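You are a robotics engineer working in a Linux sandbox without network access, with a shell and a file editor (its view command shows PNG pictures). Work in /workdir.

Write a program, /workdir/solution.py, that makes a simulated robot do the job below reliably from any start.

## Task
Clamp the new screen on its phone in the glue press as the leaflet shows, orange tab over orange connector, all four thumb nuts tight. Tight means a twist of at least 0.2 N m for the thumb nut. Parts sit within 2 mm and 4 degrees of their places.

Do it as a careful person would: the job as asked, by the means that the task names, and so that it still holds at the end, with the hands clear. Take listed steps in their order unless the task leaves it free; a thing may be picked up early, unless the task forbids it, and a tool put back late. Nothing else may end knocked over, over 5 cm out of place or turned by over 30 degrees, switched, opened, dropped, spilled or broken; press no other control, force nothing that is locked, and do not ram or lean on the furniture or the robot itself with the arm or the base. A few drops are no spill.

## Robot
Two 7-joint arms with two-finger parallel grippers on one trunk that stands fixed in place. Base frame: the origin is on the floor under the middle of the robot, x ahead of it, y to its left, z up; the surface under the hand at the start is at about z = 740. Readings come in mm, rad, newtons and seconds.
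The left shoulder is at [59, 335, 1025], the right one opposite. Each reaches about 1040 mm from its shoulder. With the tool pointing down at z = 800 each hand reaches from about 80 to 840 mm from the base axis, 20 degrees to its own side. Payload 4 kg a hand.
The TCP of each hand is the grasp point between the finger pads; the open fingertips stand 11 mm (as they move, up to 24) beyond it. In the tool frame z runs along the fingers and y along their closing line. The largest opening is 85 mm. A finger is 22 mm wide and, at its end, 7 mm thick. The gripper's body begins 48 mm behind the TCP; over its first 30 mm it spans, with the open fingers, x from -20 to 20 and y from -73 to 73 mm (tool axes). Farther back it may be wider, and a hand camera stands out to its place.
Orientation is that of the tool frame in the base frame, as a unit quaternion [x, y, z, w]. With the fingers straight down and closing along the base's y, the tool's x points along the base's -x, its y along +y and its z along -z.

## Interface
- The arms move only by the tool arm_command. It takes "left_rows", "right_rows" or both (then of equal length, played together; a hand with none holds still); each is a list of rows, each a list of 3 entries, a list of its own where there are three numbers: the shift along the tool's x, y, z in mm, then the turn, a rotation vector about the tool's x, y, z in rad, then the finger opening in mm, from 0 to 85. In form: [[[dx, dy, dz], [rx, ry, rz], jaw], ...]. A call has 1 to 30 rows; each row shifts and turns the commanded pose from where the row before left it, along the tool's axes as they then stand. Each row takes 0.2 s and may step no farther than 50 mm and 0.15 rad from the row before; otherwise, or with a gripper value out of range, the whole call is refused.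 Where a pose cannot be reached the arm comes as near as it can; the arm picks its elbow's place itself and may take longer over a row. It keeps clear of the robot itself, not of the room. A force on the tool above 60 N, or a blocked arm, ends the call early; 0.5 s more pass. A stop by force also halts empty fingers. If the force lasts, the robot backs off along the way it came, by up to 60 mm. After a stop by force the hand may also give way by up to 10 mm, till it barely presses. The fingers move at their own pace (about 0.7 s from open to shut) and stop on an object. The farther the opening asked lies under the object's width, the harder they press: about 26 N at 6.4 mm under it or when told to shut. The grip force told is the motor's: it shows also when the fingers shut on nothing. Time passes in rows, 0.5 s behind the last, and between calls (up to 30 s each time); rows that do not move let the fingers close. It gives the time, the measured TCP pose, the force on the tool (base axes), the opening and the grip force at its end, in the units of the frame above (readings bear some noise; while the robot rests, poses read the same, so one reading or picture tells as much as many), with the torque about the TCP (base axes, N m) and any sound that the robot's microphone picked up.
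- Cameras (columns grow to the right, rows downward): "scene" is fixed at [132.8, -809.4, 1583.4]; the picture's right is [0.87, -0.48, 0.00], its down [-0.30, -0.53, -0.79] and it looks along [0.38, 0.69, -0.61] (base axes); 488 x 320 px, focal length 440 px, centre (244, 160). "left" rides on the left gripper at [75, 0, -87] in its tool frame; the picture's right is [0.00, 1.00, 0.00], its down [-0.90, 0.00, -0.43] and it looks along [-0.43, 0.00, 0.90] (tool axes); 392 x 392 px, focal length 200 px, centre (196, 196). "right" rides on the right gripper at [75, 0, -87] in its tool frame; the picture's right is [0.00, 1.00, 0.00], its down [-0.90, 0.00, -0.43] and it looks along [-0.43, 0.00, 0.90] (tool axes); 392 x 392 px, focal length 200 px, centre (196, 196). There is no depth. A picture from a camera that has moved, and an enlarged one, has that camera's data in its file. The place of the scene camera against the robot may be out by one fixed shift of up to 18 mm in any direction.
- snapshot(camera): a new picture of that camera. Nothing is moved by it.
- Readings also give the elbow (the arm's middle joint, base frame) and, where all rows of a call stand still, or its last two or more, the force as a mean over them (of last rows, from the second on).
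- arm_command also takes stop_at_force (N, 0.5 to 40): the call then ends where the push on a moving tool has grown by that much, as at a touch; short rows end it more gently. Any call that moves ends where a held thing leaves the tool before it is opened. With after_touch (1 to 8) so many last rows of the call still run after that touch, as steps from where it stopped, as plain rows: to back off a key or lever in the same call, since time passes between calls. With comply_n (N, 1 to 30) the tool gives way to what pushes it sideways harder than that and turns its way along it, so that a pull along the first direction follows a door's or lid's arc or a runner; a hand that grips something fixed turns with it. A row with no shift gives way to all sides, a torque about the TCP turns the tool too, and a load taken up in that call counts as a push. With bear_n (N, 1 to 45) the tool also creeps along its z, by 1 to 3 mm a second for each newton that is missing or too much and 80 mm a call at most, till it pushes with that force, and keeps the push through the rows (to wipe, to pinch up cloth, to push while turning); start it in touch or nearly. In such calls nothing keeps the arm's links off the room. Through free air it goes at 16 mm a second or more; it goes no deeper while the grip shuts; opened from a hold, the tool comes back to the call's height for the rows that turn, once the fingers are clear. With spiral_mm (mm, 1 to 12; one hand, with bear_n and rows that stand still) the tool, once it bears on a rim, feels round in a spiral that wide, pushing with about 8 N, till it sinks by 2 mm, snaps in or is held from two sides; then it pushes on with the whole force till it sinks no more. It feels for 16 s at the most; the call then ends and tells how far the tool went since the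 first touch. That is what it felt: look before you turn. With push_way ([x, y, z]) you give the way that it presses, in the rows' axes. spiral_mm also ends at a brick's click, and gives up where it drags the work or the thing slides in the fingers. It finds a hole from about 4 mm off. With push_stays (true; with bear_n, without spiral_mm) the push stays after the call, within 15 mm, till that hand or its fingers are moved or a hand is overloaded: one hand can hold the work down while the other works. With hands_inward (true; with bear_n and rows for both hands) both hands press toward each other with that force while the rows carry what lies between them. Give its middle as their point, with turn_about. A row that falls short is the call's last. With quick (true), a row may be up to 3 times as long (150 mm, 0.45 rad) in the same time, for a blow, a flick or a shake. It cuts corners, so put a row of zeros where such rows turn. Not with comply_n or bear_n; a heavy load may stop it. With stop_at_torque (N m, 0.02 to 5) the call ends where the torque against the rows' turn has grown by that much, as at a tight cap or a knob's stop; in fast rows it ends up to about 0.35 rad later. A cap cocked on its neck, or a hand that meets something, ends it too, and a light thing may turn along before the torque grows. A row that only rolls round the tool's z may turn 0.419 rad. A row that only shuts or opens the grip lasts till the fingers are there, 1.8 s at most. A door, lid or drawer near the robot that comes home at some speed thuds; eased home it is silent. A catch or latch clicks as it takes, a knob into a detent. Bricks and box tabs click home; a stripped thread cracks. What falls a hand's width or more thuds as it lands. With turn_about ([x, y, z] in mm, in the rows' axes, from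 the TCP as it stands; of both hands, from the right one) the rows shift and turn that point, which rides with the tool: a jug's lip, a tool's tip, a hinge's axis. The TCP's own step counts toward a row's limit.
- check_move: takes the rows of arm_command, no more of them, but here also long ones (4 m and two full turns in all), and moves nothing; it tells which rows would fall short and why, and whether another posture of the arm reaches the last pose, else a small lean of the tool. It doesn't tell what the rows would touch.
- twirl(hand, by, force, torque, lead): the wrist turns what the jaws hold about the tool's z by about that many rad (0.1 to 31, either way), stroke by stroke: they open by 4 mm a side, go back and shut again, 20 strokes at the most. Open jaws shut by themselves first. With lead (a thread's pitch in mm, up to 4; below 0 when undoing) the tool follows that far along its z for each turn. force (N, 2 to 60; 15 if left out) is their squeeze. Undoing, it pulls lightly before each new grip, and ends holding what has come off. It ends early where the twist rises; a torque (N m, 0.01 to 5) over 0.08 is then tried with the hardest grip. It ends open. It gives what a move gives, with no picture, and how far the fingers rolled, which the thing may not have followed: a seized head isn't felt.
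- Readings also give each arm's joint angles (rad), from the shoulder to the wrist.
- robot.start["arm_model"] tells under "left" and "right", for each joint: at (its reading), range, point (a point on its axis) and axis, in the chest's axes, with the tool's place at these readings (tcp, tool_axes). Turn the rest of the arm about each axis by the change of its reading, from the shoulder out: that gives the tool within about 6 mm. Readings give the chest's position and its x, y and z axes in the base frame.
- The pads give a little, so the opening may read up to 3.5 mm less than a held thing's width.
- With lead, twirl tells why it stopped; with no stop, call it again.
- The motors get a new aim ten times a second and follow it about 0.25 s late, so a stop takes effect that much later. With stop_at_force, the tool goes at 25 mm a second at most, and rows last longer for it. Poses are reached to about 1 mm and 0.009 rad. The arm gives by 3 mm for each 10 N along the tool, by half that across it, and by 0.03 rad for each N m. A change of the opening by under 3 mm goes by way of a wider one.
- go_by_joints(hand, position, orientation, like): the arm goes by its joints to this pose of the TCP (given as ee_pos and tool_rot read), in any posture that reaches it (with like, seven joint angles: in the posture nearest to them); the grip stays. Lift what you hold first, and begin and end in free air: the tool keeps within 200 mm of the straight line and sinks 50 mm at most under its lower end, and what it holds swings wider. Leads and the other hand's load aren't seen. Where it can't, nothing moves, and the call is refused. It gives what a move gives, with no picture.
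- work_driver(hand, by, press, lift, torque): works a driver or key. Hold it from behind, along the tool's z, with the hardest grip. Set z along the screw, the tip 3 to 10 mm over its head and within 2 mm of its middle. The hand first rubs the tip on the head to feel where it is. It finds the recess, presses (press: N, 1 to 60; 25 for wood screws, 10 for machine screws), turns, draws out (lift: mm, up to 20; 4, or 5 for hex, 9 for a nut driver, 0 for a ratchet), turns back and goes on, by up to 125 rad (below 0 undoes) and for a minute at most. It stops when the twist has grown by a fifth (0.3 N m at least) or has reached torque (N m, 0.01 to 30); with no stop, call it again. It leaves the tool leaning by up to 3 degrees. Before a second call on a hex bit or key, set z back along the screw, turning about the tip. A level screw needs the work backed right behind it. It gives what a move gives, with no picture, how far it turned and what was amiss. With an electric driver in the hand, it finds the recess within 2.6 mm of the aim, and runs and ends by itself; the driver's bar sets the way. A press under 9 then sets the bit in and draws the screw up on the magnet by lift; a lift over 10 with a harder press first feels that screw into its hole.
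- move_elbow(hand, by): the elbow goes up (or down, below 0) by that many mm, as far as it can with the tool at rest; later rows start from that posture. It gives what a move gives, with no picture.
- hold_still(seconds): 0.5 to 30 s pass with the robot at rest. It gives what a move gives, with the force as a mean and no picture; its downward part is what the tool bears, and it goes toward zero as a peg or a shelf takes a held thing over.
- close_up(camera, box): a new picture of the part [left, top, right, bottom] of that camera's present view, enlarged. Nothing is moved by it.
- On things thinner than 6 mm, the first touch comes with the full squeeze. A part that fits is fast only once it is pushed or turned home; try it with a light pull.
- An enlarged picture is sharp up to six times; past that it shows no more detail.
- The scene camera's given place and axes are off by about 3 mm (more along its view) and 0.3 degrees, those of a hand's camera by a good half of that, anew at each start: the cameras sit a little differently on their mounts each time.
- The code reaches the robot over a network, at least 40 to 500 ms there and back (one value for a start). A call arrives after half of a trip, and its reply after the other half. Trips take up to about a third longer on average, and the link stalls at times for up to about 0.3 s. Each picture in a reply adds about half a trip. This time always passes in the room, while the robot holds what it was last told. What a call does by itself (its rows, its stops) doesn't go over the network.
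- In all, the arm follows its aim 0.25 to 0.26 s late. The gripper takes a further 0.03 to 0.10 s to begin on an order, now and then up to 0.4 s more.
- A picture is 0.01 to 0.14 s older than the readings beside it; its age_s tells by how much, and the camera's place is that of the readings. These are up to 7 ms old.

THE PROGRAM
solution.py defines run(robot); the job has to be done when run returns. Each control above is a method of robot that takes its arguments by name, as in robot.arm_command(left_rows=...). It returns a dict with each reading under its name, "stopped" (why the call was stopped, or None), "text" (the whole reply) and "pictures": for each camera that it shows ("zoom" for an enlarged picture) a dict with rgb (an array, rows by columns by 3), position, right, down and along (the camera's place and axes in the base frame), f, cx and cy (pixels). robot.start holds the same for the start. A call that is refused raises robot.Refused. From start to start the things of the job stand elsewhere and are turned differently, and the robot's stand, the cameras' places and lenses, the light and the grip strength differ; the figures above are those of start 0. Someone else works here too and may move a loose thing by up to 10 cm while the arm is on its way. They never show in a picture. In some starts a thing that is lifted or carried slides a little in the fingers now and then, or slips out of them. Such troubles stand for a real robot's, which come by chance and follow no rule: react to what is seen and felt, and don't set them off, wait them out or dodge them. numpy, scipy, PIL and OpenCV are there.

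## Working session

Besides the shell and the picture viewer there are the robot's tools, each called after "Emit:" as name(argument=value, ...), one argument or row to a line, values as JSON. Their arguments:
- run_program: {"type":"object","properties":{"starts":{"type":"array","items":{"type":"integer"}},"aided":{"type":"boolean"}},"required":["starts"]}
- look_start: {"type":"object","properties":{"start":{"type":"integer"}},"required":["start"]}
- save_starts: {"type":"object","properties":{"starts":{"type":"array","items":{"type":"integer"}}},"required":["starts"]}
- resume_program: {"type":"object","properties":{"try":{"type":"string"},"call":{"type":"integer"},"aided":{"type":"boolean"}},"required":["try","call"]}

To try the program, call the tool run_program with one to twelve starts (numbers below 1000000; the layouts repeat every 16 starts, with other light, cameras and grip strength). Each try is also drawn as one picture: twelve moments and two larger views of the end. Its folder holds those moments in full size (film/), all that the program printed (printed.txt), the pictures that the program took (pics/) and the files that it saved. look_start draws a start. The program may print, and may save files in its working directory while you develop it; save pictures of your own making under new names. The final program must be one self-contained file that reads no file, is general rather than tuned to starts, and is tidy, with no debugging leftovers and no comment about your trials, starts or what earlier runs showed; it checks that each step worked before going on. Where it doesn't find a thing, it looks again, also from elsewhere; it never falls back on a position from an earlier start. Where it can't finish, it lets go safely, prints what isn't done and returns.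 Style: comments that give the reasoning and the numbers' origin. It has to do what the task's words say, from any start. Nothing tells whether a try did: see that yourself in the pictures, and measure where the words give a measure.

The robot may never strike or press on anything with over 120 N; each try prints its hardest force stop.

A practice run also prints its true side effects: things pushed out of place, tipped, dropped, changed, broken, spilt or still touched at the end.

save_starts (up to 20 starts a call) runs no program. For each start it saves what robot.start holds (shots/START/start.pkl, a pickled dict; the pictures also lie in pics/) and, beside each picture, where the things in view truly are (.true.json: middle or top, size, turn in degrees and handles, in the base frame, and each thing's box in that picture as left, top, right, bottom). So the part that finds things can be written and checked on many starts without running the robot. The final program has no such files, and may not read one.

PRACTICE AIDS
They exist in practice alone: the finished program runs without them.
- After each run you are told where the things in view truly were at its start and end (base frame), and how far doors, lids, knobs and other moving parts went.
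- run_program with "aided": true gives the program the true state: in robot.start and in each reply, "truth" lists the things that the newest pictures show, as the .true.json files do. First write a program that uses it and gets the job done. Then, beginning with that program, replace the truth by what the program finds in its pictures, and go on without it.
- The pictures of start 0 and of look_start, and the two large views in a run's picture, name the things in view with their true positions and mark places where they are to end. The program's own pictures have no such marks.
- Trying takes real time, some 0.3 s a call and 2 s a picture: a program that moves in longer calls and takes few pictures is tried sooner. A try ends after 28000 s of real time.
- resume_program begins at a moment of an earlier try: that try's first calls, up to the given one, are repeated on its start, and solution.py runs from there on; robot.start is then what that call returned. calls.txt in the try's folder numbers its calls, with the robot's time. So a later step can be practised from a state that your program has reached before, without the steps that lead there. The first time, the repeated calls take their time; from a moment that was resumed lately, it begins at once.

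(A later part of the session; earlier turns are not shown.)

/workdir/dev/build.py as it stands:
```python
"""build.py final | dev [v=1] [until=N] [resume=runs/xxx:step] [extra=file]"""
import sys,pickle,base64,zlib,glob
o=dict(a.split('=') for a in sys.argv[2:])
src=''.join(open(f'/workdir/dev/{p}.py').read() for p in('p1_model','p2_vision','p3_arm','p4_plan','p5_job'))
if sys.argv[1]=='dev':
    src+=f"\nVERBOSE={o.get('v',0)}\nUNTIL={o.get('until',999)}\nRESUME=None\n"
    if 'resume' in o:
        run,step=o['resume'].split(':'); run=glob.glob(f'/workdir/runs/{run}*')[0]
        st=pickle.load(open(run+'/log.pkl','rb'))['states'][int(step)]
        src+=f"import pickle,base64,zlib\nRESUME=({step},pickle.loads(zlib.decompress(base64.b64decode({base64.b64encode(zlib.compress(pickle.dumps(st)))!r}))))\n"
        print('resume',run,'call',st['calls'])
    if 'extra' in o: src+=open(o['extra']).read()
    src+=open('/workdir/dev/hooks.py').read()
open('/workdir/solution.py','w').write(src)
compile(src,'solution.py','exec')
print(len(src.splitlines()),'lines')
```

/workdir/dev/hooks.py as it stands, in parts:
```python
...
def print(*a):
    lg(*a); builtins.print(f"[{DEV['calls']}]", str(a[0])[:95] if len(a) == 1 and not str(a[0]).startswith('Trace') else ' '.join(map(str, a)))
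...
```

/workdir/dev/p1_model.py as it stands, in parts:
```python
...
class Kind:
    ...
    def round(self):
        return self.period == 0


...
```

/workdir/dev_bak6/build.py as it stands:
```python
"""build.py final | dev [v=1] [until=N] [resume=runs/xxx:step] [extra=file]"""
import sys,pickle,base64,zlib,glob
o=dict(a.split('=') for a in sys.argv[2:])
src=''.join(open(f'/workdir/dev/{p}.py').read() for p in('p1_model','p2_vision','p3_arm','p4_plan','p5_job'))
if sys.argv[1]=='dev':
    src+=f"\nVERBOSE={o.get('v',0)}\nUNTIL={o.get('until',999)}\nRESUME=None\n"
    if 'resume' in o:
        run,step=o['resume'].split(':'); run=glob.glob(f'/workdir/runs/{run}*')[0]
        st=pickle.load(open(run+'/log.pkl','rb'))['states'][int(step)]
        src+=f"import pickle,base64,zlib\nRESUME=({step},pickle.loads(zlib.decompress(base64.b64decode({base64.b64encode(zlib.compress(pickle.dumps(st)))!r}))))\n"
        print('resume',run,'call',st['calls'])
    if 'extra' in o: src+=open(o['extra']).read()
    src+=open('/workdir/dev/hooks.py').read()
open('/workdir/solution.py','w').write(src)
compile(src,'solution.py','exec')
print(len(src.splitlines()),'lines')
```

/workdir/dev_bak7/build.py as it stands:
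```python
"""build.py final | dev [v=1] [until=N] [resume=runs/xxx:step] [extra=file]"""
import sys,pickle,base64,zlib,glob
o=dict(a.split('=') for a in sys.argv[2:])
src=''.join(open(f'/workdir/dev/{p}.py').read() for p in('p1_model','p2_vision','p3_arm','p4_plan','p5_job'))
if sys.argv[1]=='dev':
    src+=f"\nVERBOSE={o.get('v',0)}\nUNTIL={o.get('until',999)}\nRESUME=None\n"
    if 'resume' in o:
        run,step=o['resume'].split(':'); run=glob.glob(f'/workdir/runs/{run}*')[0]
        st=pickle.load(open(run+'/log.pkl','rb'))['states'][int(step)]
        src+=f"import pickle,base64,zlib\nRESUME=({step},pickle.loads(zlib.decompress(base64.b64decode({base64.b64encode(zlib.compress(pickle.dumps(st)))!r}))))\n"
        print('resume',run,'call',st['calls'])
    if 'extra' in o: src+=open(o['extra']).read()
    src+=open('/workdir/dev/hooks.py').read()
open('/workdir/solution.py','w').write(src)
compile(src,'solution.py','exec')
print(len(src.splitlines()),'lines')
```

```bash
cd /workdir; awk '/^== 5/,/^== 7/' runs/028_start102/log.txt | grep -v "v\[[0-9]*, [0-9]*, [0-9]*" | cut -c1-260 | head -50; cat dev/p3_arm.py
```

```text
== 5 make room round the press call 251 t 328 real 437 cpu 27
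   -> pressure pad [ 0.27  0.89 16.18] [626.02  49.33 768.15] yaw 90.17 tilt [-0.15  0.34]
== 6 put the plate on the studs call 251 t 328 real 439 cpu 28
   fit press plate v[256, 258] [ 644.98 -180.69  739.97] yaw 121.32 tilt [ 0. -0.] share 0.48 moved [-0.03  0.05  0.01]
   fit press plate v[256, 258] [ 645.15 -180.76  740.75] yaw 121.34 tilt [-0.27  0.12] share 0.54 moved [-0.17 -0.06  0.78]
   fit press plate v[258] [ 644.98 -180.69  739.97] yaw 121.32 tilt [ 0. -0.] share 0.00 moved [-0.  0.  0.]
  TROUBLE the press plate has been moved call 258
put the plate on the studs: the press plate has been moved
== 6 put the plate on the studs call 276 t 398 real 543 cpu 62
   fit press plate v[326, 328] [ 725.92 -219.7   739.97] yaw 132.93 tilt [0. 0.] share 0.63 moved [-0.06  0.04  0.  ]
   -> press plate [-0.66  0.09 25.86] [625.21  50.25 777.82] yaw 89.86 tilt [ 0.04 -0.07]
== 7 put the buffers on the studs call 349 t 484 real 653 cpu 68
# ------------------------------------------------------------------------------------------------
# The arms
# ------------------------------------------------------------------------------------------------

# From the arm model: the links from shoulder to elbow, to wrist and to TCP.
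UPPER_ARM, FOREARM, WRIST = 420.8, 314.4, 309.5
REACH = UPPER_ARM + FOREARM - 4  # the elbow is never quite straight
# How far to stay from the wall. The links reach about 60 mm beyond the elbow, 50 beyond the wrist.
ELBOW_ROOM, WRIST_ROOM, HAND_ROOM = 85.0, 62.0, 12.0
# The roll is the tool's heading as seen from its shoulder: at pi the camera is on the far side.
# The last joint ends just short of 0 and 2 pi, and near its ends the elbow swings out.
LEAST_ROLL, MOST_ROLL = 0.55, 5.75
GIVE = 0.3  # mm a newton, along the tool
ROW_SHIFT, ROW_TURN, ROW_ROLL, CALL_ROWS = 45.0, 0.145, 0.41, 30  # inside the interface's limits


def tool_pose(position, heading, lean=(0, 0, 0)):
    """The tool pointing down, turned to a heading and then tipped by the rotation vector lean."""
    return pose_of(position, rotation(lean) @ rotation(heading * UP) @ TOOL_DOWN)


def lean_of(tool):
    axis = np.cross(-UP, tool[:3, 2])
    sine = np.linalg.norm(axis)
    return axis * np.arctan2(sine, -tool[2, 2]) / max(sine, 1e-9)


def heading_of(tool):
    return yaw_of(rotation(-lean_of(tool)) @ tool[:3, :3] @ TOOL_DOWN)


def wrist_of(tool):
    return tool[:3, 3] - WRIST * tool[:3, 2]


class Arm:
    def __init__(self, robot, name):
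        self.robot, self.name = robot, name
        self.side = 1 if name == 'left' else -1
        self.shoulder = np.array([60.0, 330.0 * self.side, 1025.0])
        self.read(robot.start)
        self.aim = self.pose
        self.jaw = min(self.width, 85.0)  # the opening asked for
        self.lens = robot.start['pictures'][name]
        self.camera = Camera(self.lens, self.pose)
        self.wall = np.inf  # its y

    def read(self, reply):
        def reading(key):
            return np.array(reply[f'{self.name}_{key}'], float)

        self.pose = pose_of(reading('ee_pos'), Rotation.from_quat(reading('tool_rot')).as_matrix())
        self.width = float(reading('grip_width'))
        self.force, self.torque = reading('contact_force'), reading('wrist_torque')
        self.elbow, self.joints = reading('elbow'), reading('joint angles')
        # The last joint tells the roll roughly, but without doubt about whole turns.
        rough = np.pi - self.side * self.usual_joints()[6]
        self.roll = rough + wrapped(self.roll_at(self.pose) - rough)

    def bearing(self, position):
        return np.arctan2(position[1] - self.shoulder[1], position[0] - self.shoulder[0])

    def roll_at(self, tool):
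        return (heading_of(tool) - self.bearing(tool[:3, 3])) % (2 * np.pi)

    def stretch(self, tool):
        """The distance from shoulder to wrist."""
        return np.linalg.norm(wrist_of(tool) - self.shoulder)

    def within_reach(self, tool):
        """The pose, tipped about the TCP towards the shoulder as far as the arm's length asks."""
        if self.stretch(tool) <= REACH:
            return tool
        home, back = self.shoulder - tool[:3, 3], -tool[:3, 2]
        distance = np.linalg.norm(home)
        allowed = (distance ** 2 + WRIST ** 2 - REACH ** 2) / (2 * distance * WRIST)
        excess = np.arccos(back @ home / distance) - np.arccos(min(allowed, 1))
        axis = np.cross(back, home)
        return pose_of(tool[:3, 3], rotation(axis / np.linalg.norm(axis) * excess) @ tool[:3, :3])

    def past_bounds(self, tool):
        """By how much hand or wrist would be too near the wall."""
        return max(carry(tool, HAND_CORNERS)[:, 1].max() + HAND_ROOM,
                   wrist_of(tool)[1] + WRIST_ROOM) - self.wall

    def allowed(self, tool):
        """The nearest pose that is within reach and keeps off the wall."""
        tool = self.within_reach(tool)
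        return shifted(tool, (0, -max(self.past_bounds(tool), 0), 0))

    def elbow_circle(self, tool):
        """The circle on which the elbow can swing: its middle, and its spokes up and left."""
        line = wrist_of(tool) - self.shoulder
        length = np.linalg.norm(line)
        along = (UPPER_ARM ** 2 - FOREARM ** 2 + length ** 2) / (2 * length)
        left = np.cross(UP, line)
        left *= np.sqrt(max(UPPER_ARM ** 2 - along ** 2, 1)) / np.linalg.norm(left)
        return self.shoulder + along * line / length, np.cross(line / length, left), left

    def swivel(self):
        """The angle by which the elbow has swung to the left from the top of its circle."""
        middle, up, left = self.elbow_circle(self.pose)
        return np.arctan2((self.elbow - middle) @ left, (self.elbow - middle) @ up)

    def raise_elbow(self):
        sag = (1 - np.cos(self.swivel())) * self.elbow_circle(self.pose)[1][2]
        self.read(self.robot.move_elbow(hand=self.name, by=float(sag + 15)))

    def usual_joints(self):
        """Turned half round and bent backwards, a shoulder or a wrist holds the tool just the
        same, but soon meets a joint's limit. These are the angles with that undone."""
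        joints = self.joints.copy()
        for three in (joints[:3], joints[4:]):
            if abs(three[0]) > 2:
                three[:] = wrapped(three * (1, -1, 1) + (np.pi, 0, np.pi))
        return joints

    def unmirror(self):
        """Goes into the usual posture, high over the bench and with the elbow off the wall."""
        if np.array_equal(self.usual_joints(), self.joints):
            return
        self.play(self.way_to(raised(self.aim, max(1050 - self.aim[2, 3], 1)), ROW_SHIFT))
        self.raise_elbow()
        with suppress(self.robot.Refused):  # it is tried again before the next way
            self.read(self.robot.go_by_joints(
                hand=self.name, position=self.pose[:3, 3].tolist(),
                orientation=Rotation.from_matrix(self.pose[:3, :3]).as_quat().tolist(),
                like=self.usual_joints().tolist()))
            self.aim = self.pose

    def rows_clear_of_wall(self, changes):
        """How many of the rows may run before the elbow could get too near the wall. A clockwise
        roll of the tool swings it left by a quarter of that angle, by half in fast rows."""
        tool, swivel = self.aim, self.swivel()
        limit = max(self.wall - ELBOW_ROOM, self.elbow[1] + 5)
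        for count, change in enumerate(changes):
            tool = nudged(tool, change)
            swivel += max(change[5], 0) * (0.5 if change[5] > ROW_TURN else 0.27)
            middle, up, left = self.elbow_circle(tool)
            elbow = middle + np.cos(swivel) * up + np.sin(min(swivel, np.pi / 2)) * left
            if elbow[1] > limit:
                return count
        return len(changes)

    def play(self, changes, **options):
        """Runs rows of six numbers each. Returns why they were stopped, or None."""
        while len(changes):
            if self.rows_clear_of_wall(changes[:3]) < len(changes[:3]) and self.swivel() > 0.1:
                self.raise_elbow()
            count = max(self.rows_clear_of_wall(changes[:CALL_ROWS]), 1)
            part, changes = changes[:count], changes[count:]
            rows = [[change[:3].tolist(), change[3:].tolist(), self.jaw] for change in part]
            reply = self.robot.arm_command(**{f'{self.name}_rows': rows}, **options)
            self.read(reply)
            self.follow_aim(part, reply['stopped'])
            if 'bear_n' in options:  # the commanded pose has crept along
                self.aim = raised(self.aim, self.pose[2, 3] - self.aim[2, 3] - self.force[2] * GIVE)
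            if reply['stopped']:
                return reply['stopped']
        return None

    def follow_aim(self, changes, stopped):
        """Rows move the commanded pose, which no reading tells. The tool comes to rest about
        0.4 mm from it, anew after each move, so a running mean of that error estimates it."""
        def distance(aim):
            return np.linalg.norm(change_between(aim, self.pose) * (1, 1, 1, 100, 100, 100))

        way = []
        for change in changes:
            way += [nudged(self.aim, share * change) for share in np.linspace(0, 1, 21)]
            self.aim = way[-1]
        if stopped:  # it then lies on the rows' line, as far along as the tool got
            self.aim = min(way, key=distance)
        if distance(self.aim) > 4:
            self.aim = self.pose
        elif np.any(changes) and not stopped and np.linalg.norm(self.force) < 3:
            self.aim = nudged(self.aim, change_between(self.aim, self.pose) / 4)

    def way_to(self, goal, step):
        """Rows along the straight line to a pose, rolling the way that the last joint allows."""
        start, end = self.aim[:3, 3], goal[:3, 3]
        roll = self.roll + wrapped(self.roll_at(self.aim) - self.roll)
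        headings = self.bearing(start) + roll, self.bearing(end) + self.roll_at(goal)
        count = int(np.linalg.norm(end - start) / step) + 1
        while True:
            stages = zip(*[np.linspace(a, b, count + 1)[1:] for a, b in (
                (start, end), headings, (lean_of(self.aim), lean_of(goal)))])
            poses = [self.aim] + [self.allowed(tool_pose(*stage)) for stage in stages]
            changes = np.array([change_between(a, b) for a, b in zip(poses, poses[1:])])
            turn = max(np.linalg.norm(changes[:, 3:], axis=1).max(), np.ptp(headings) / count)
            if turn <= ROW_TURN and np.linalg.norm(changes[:, :3], axis=1).max() <= ROW_SHIFT:
                return changes
            count = max(count + 1, int(count * turn / ROW_TURN))

    def move(self, goal):
        """Goes through free air."""
        stopped = self.play(self.way_to(goal, ROW_SHIFT))
        if stopped:
            raise Trouble(f'the {self.name} arm was {stopped}')
        if np.linalg.norm(self.pose[:3, 3] - self.allowed(goal)[:3, 3]) > 12:
            raise Trouble(f'the {self.name} arm has fallen short')

    def feel(self, goal, step=5.0, force=6.0):
        """Goes until it touches something, and tells whether it did. A stop comes 0.25 s late and
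        the arm gives by 1 mm for 3 N, so each mm of the step adds some 4 N to the touch."""
        return self.play(self.way_to(goal, step), stop_at_force=force) is not None

    def rise(self, height):
        self.move(raised(self.aim, height))

    def touch_down(self, depth, force=3.0):
        """Sinks slowly by so much at most, and tells whether it touched something."""
        return self.feel(raised(self.aim, -depth), step=1, force=force)

    def bear_down(self, changes, **options):
        """Runs rows while the tool presses straight down with 4 N."""
        self.play(changes, bear_n=4, push_way=list(-self.pose[2, :3]), **options)

    def lowest(self):
        """The height of the fingertips."""
        return carry(self.pose, np.reshape(finger_bodies(self.width), (-1, 3)))[:, 2].min()

    def settle(self, goal, points, tolerance):
        """Goes to the goal again and again, until it comes to rest with the points (in the tool's
        frame) within the tolerance of where the goal has them; heights count less. The joints
        stop in steps, so each time the tool leans a hair differently, which brings other steps."""
        for attempt in range(24):
            off = (carry(self.pose, points) - carry(goal, points)) * (1, 1, 0.4)
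            if np.linalg.norm(off, axis=1).max() < tolerance * (1 + attempt / 24):
                return
            lean = 0.003 * np.array([np.cos(2.4 * attempt), np.sin(2.4 * attempt), 0])
            self.feel(nudged(goal, (0, 0, 0, *lean)), force=3)

    def turning(self, axis, angle, step):
        """Rows that turn the tool clockwise, as seen from above, about a pose's vertical."""
        upright = np.linalg.norm(lean_of(self.pose)) < 0.02
        count = int(abs(angle) / min(step, ROW_ROLL if upright else ROW_TURN)) + 1
        if upright and apart(self.pose, axis) < 1:  # a pure roll may be faster than other rows
            return [np.array([0, 0, 0, 0, 0, angle / count])] * count
        count = max(count, int(abs(angle) / ROW_TURN) + 1)
        pivot = pose_of(axis[:3, 3])
        turned = pivot @ level_pose(yaw=-angle / count) @ inverse(pivot) @ self.aim
        return [change_between(self.aim, turned)] * count

    def free_turn(self, axis):
        """How far the tool can turn clockwise about a pose's vertical."""
        pivot = pose_of(axis[:3, 3])
        for angle in np.arange(0, self.roll - LEAST_ROLL, 0.05):
            if self.stretch(pivot @ level_pose(yaw=-angle) @ inverse(pivot) @ self.pose) > REACH:
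                return angle
        return self.roll - LEAST_ROLL

    def set_jaw(self, opening):
        self.jaw = float(np.clip(opening, 0, 85))
        self.play([np.zeros(6)])

    def grips(self, kind):
        """The pads give, so the opening may read up to 3.5 mm less than the part's width."""
        return -4 < self.width - kind.grip < 2

    def look(self, points):
        """A close-up that takes in these points."""
        local = carry(inverse(self.pose @ self.camera.mount), points)
        pixels = local[:, :2] / np.maximum(local[:, 2:], 1) * self.lens['f']
        pixels += self.lens['cx'], self.lens['cy']
        whole = len(self.lens['rgb'])
        size = np.clip(np.ptp(pixels, axis=0).max(), whole / 6, whole)  # sharp up to six times
        corner = np.clip((pixels.min(0) + pixels.max(0) - size) / 2, 0, whole - size)
        return self.close_up([*corner, *(corner + size)])

    def close_up(self, box):
        reply = self.robot.close_up(camera=self.name, box=[float(v) for v in box])
        picture = reply['pictures']['zoom']
        self.camera.note(picture, self.pose)
        return View(picture, self.camera, self.width)
```

```bash
cd /workdir; sed -n 174,285p runs/028_start105/calls.txt | cut -c1-210 | head -120; python3 - <<'E'
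import pickle,numpy as np
np.set_printoptions(precision=2,suppress=True,linewidth=200)
d=pickle.load(open('runs/028_start105/log.pkl','rb'))
for e in d['log']:
    if e['step'].startswith('4') and len(e['views'])<3:
        p=e['pose']; print(e['kind'],e['views'],p[:3,3],np.degrees(np.arctan2(p[1,0],p[0,0])).round(2),np.degrees(p[:2,2]),round(e['share'],2))
E
```

```text
174 312.2 s arm_command
175 313.8 s arm_command
176 315.8 s arm_command
177 316.3 s close_up
178 321.3 s arm_command
179 321.7 s close_up
180 323.5 s arm_command
181 324.6 s arm_command
182 326.4 s arm_command
183 327.7 s arm_command
184 329.6 s arm_command
185 331.1 s arm_command
186 331.6 s close_up
187 334.7 s arm_command
188 335.1 s close_up
189 336.6 s arm_command
190 337.8 s arm_command
191 338.9 s arm_command
192 339.9 s arm_command
193 341.0 s arm_command
194 342.1 s arm_command
195 343.1 s arm_command
196 344.6 s arm_command
197 345.7 s arm_command
198 347.6 s arm_command
199 348.6 s arm_command
200 349.0 s close_up
201 350.3 s arm_command
202 351.4 s arm_command
203 352.4 s arm_command
204 353.8 s arm_command
205 354.8 s arm_command
206 356.0 s arm_command
207 357.6 s arm_command
208 358.7 s arm_command
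209 359.1 s close_up
210 360.4 s arm_command
211 361.5 s arm_command
212 362.6 s arm_command
213 363.7 s arm_command
214 364.8 s arm_command
215 365.9 s arm_command
216 367.0 s arm_command
217 368.1 s arm_command
218 369.1 s arm_command
219 370.9 s arm_command
220 372.1 s arm_command
221 372.4 s close_up
222 374.5 s arm_command
223 375.6 s arm_command
224 376.7 s arm_command
225 378.3 s arm_command
226 380.2 s arm_command
227 380.5 s close_up
228 381.8 s arm_command
229 382.9 s arm_command
230 384.7 s arm_command
231 385.9 s arm_command
232 386.2 s close_up
233 387.6 s arm_command
234 388.6 s arm_command
235 389.7 s arm_command
236 390.8 s arm_command
237 391.9 s arm_command
238 392.9 s arm_command
239 394.1 s arm_command
240 395.8 s arm_command
241 397.1 s arm_command
242 397.4 s close_up
243 398.8 s arm_command
244 399.9 s arm_command
245 401.0 s arm_command
246 402.0 s arm_command
247 403.1 s arm_command
248 404.2 s arm_command
249 405.3 s arm_command
250 406.4 s arm_command
251 407.5 s arm_command
252 408.5 s arm_command
253 409.6 s arm_command
254 411.6 s arm_command
255 412.8 s arm_command
256 413.2 s close_up
257 414.5 s arm_command
258 416.1 s arm_command
259 417.3 s arm_command
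260 417.7 s close_up
261 419.1 s arm_command
262 420.1 s arm_command
263 421.2 s arm_command
264 422.4 s arm_command
265 424.1 s arm_command
266 425.4 s arm_command
267 425.8 s close_up
268 427.1 s arm_command
269 428.2 s arm_command
270 429.3 s arm_command
271 430.4 s arm_command
272 431.5 s arm_command
273 432.6 s arm_command
274 433.7 s arm_command
275 434.8 s arm_command
276 435.8 s arm_command
277 436.8 s arm_command
278 438.6 s arm_command
279 439.6 s arm_command
280 440.0 s close_up
281 441.6 s arm_command
282 444.0 s arm_command
283 450.9 s arm_command
284 452.8 s arm_command
285 454.2 s arm_command
pressure pad [177] [511.49  30.59 739.6 ] 130.23 [ 0. -0.] 1.0
pressure pad [177, 179] [511.22  30.92 739.6 ] 130.22 [-0.  0.] 0.93
pressure pad [179] [511.2   30.82 740.1 ] 130.16 [-0.04  0.1 ] 1.0
pressure pad [186] [677.61  50.51 815.08] 89.77 [0.29 0.38] 1.0
pressure pad [188] [675.74  50.99 769.42] 89.8 [ 0.26 -0.67] 0.98
pressure pad [200] [674.87  50.   769.7 ] 89.63 [0.03 0.07] 1.0
pressure pad [209] [675.14  50.1  769.39] 90.14 [ 0.04 -0.16] 1.0
pressure pad [221] [674.28  50.26 770.65] 89.95 [-0.16  0.07] 1.0
pressure pad [227] [675.27  50.45 771.46] 89.95 [-0.18 -0.03] 1.0
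pressure pad [232] [675.2   50.36 770.19] 89.91 [-0.18 -0.05] 1.0
pressure pad [242] [674.46  48.4  770.41] 89.86 [-0.31  0.11] 1.0
pressure pad [256] [674.79  51.16 770.4 ] 89.83 [-0.07 -0.01] 1.0
pressure pad [260] [675.31  49.41 770.62] 89.82 [-0.12 -0.11] 1.0
pressure pad [267] [673.95  51.09 770.76] 89.47 [-0.23 -0.87] 0.91
pressure pad [280] [674.88  49.53 770.43] 90.06 [0.07 0.23] 0.98
pressure pad [308] [ 489.17 -208.99  739.6 ] 129.12 [-0.  0.] 0.86
pressure pad [308] [ 489.33 -209.16  739.6 ] 128.94 [-1.11  0.99] 1.0
pressure pad [308, 311] [ 489.16 -209.05  739.6 ] 129.13 [-0.  0.] 0.82
pressure pad [308, 311] [ 489.22 -209.24  739.97] 129.02 [-0.31  1.03] 0.88
pressure pad [311] [ 488.67 -208.62  740.08] 129.12 [-0.05  0.06] 0.86
pressure pad [320] [676.9   48.2  814.17] 89.87 [0.08 0.6 ] 1.0
pressure pad [322] [675.74  48.45 770.7 ] 89.87 [-0.03  0.13] 1.0
pressure pad [334] [675.12  51.13 769.87] 89.93 [-0.07 -0.15] 1.0
pressure pad [341] [674.68  50.46 767.96] 89.8 [0.3  0.31] 1.0
```

```bash
cd /workdir; grep -n "_LEVEL\b.*=\|^PAD\|^SCREEN\|^PHONE\|^MOULD" dev/p1_model.py | head -20; python3 dev/build.py dev v=1 until=4 resume=028_start105:4; ls runs/028_start105/pics | head -5; ls runs/028_start105/pics | wc -l
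```

```text
183:MOULD_FLOOR, PHONE_FLOOR = 5.5, 7.3
194:MOULD = Kind('mould', (126, 60, 9.5), spot=('green', (0, 0)), grip=60, tips=1.5, edges=[
199:PHONE = Kind('phone', (116, 52, 8.6), spot=('yellow', (47, 0)), period=2 * np.pi, grip=52, tips=1.8,
204:SCREEN = Kind('screen', (112.6, 48.6, 2.6), spot=('yellow', (50, 0)), period=2 * np.pi, grip=48.6,
212:PAD = Kind('pressure pad', (112, 48, 9), spot=('red', (0, 0)), grip=48, tips=2.0,
233:PHONE_LEVEL, SCREEN_LEVEL, PAD_LEVEL, PLATE_LEVEL, BUFFER_LEVEL, NUT_LEVEL = np.cumsum(
resume /workdir/runs/028_start105 call 174
2183 lines
000_left.json
000_left.png
000_right.json
000_right.png
000_scene.json
220
```

Emit:
resume_program(
  try="028_start105",
  call=174,
)

```text
start 105: the program ran to its end; ended at 302 s after 0 calls; force stops 0; side effects: none; picture: runs/029_start105/film.png
truly, at the start (base frame, mm): phone mould middle [754.0, 262.0, 751.0], turned 73.0 degrees; open phone middle [640.0, 260.0, 757.0], turned -111.0 degrees; replacement screen middle [556.0, 292.0, 754.0], turned -111.0 degrees; pressure pad middle [511.0, 30.0, 744.0], turned -50.0 degrees; press plate middle [741.0, -158.0, 756.0], turned -95.0 degrees; rubber buffer middle [543.0, -145.0, 745.0], turned -6.0 degrees; rubber buffer middle [546.0, -186.0, 745.0], turned 102.0 degrees; rubber buffer middle [496.0, -116.0, 745.0], turned 38.0 degrees; rubber buffer middle [535.0, -96.0, 745.0], turned -76.0 degrees; thumb nut middle [761.0, -49.0, 747.0], turned 29.0 degrees; thumb nut middle [669.0, -266.0, 747.0], turned 16.0 degrees; thumb nut middle [609.0, -213.0, 747.0], turned 135.0 degrees; thumb nut middle [634.0, -130.0, 747.0], turned -113.0 degrees; screen parts board middle [640.0, 260.0, 746.0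], turned -111.0 degrees
truly, at the end (base frame, mm): phone mould middle [675.0, 50.0, 757.0], turned 90.0 degrees; open phone middle [675.0, 50.0, 762.0], turned -90.0 degrees; replacement screen middle [557.0, 292.0, 754.0], turned -110.0 degrees; pressure pad middle [511.0, 30.0, 744.0], turned -50.0 degrees; press plate middle [741.0, -158.0, 756.0], turned -95.0 degrees; rubber buffer middle [543.0, -145.0, 745.0], turned -6.0 degrees; rubber buffer middle [546.0, -186.0, 745.0], turned 102.0 degrees; rubber buffer middle [496.0, -116.0, 745.0], turned 38.0 degrees; rubber buffer middle [535.0, -96.0, 745.0], turned -76.0 degrees; thumb nut middle [761.0, -49.0, 747.0], turned 29.0 degrees; thumb nut middle [669.0, -266.0, 747.0], turned 16.0 degrees; thumb nut middle [609.0, -213.0, 747.0], turned 135.0 degrees; thumb nut middle [634.0, -130.0, 747.0], turned -113.0 degrees; screen parts board middle [640.0, 260.0, 746.0], turned -111.0 degrees; leaflet middle [965.0, 144.0, 873.0], turned -80.0 degrees; loan phone middle [728.0, -475.0, 814.0], turned -90.0 degrees
solution.py:63: RuntimeWarning: invalid value encountered in matmul
  step = inverse(pose) @ other
  r = _umath_linalg.det(a, signature=signature)
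[174]  self.travel(arm, tool_pose(spot, arm.bearing(spot) + roll))
    ~~~~~~~~~~~^^^^^^^^^^^^^^^^^^^
[174] END call 174 t 0 real 302
```

```bash
cd /workdir; cat runs/029_start105/printed.txt; cat runs/029_start105/log.txt | cut -c1-250; tail -3 runs/029_start105/calls.txt
```

```text
solution.py:63: RuntimeWarning: invalid value encountered in matmul
  step = inverse(pose) @ other
numpy/linalg/_linalg.py:2431: RuntimeWarning: invalid value encountered in det
  r = _umath_linalg.det(a, signature=signature)
[174]  self.travel(arm, tool_pose(spot, arm.bearing(spot) + roll))
    ~~~~~~~~~~~^^^^^^^^^^^^^^^^^^^
[174] END call 174 t 0 real 302
== 4 lay the pad on the screen call 174 t 0 real 302 cpu 2
   plan pressure pad [509.68  28.75] right cost 1.45 lean 0 hold [-20.     0.    23.24] rolls 1.64 1.04
 self.travel(arm, tool_pose(spot, arm.bearing(spot) + roll))
    ~~~~~~~~~~~^^^^^^^^^^^^^^^^^^^^^^^^^^^^^^^^^^^^^^^^^^^^^^^^
  File "solution.py", line 1414, in travel
    arm.rise(height - arm.pose[2, 3])
    ~~~~~~~~^^^^^^^^^^^^^^^^^^^^^^^^^
  File "solution.py", line 871, in rise
    self.move(raised(self.aim, height))
    ~~~~~~~~~^^^^^^^^^^^^^^^^^^^^^^^^^^
  File "solution.py", line 859, in move
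    stopped = self.play(self.way_to(goal, ROW_SHIFT))
                        ~~~~~~~~~~~^^^^^^^^^^^^^^^^^
  File "solution.py", line 851, in way_to
    changes = np.array([change_between(a, b) for a, b in zip(poses, poses[1:])])
                        ~~~~~~~~~~~~~~^^^^^^
  File "solution.py", line 64, in change_between
    return np.r_[step[:3, 3], Rotation.from_matrix(step[:3, :3]).as_rotvec()]
                              ~~~~~~~~~~~~~~~~~~~~^^^^^^^^^^^^^^
  File "scipy/spatial/transform/_rotation.pyx", line 1159, in scipy.spatial.transform._rotation.Rotation.from_matrix
    u, s, vh = gufunc(a, signature=signature)
               ~~~~~~^^^^^^^^^^^^^^^^^^^^^^^^
    raise LinAlgError("SVD did not converge")
numpy.linalg.LinAlgError: SVD did not converge

END call 174 t 0 real 302
172 297.6 s arm_command
173 300.2 s arm_command
174 301.4 s arm_command
```

View /workdir/runs/029_start105/film.png

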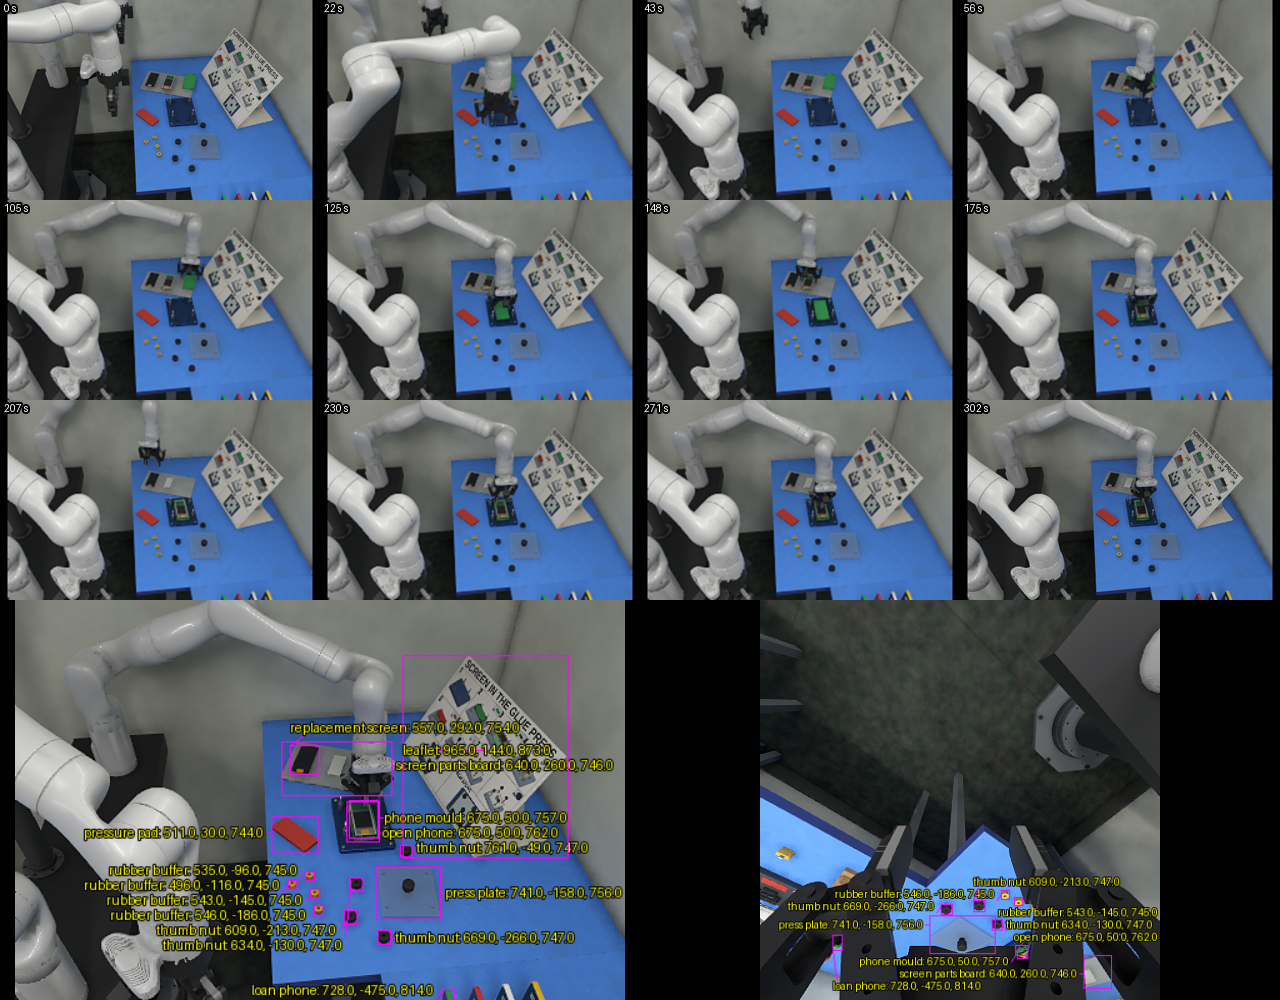

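```bash
cd /workdir; grep -n "def wall_in" -A28 dev/p2_vision.py dev/p4_plan.py | cut -d- -f3- | cut -c1-120
```

```text
dev/p2_vision.py:138:def wall_in(views, z):
    """The y of the wall on the left: where the blue bench ends. Where the views end sooner, so does
    the answer, which errs on the safe side."""
    blue = likeness('blue', top_view(views, z)) > 0.5
    ends = [row.nonzero()[0].max() for row in blue if row.sum() > 100]
    return MAP_CORNER[1] + np.percentile(ends, 70) if ends else -np.inf


def small_patches(patches, largest):
    """Drops the patches of more than so many square millimetres."""
    _, labels, stats, _ = cv2.connectedComponentsWithStats((patches > 0.4).astype(np.uint8))
    return patches * (stats[labels, cv2.CC_STAT_AREA] < largest)


def search(kind, views, z):
    """Places where a part of this kind may lie on a surface at height z, as (score, pose), the
    best first. The score is the share of its edges that show the right change of colour."""
    rgb = top_view(views, z + kind.size[2] * 0.6)
    colour, spot = kind.spot
    maps = {c: likeness(c, rgb) for c in {colour} | {edges.colour for edges in kind.edges}}
    patches = maps[colour]
    if kind is PRESS:  # a rivet has 50 square mm; the board and the leaflet are grey too
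        patches = small_patches(patches, 200)
    elif colour == 'dark':  # the screen has 5500; the floor is dark too
        patches = small_patches(patches, 9000)
    if kind.round:  # a ring's middle is its hole
        patches = cv2.blur(patches, (11, 11))
    step = 2 if kind.round or kind is PRESS else 5 if kind is BOARD else 3
    starts = np.argwhere(patches[::step, ::step] > 0.4) * step + MAP_CORNER
```

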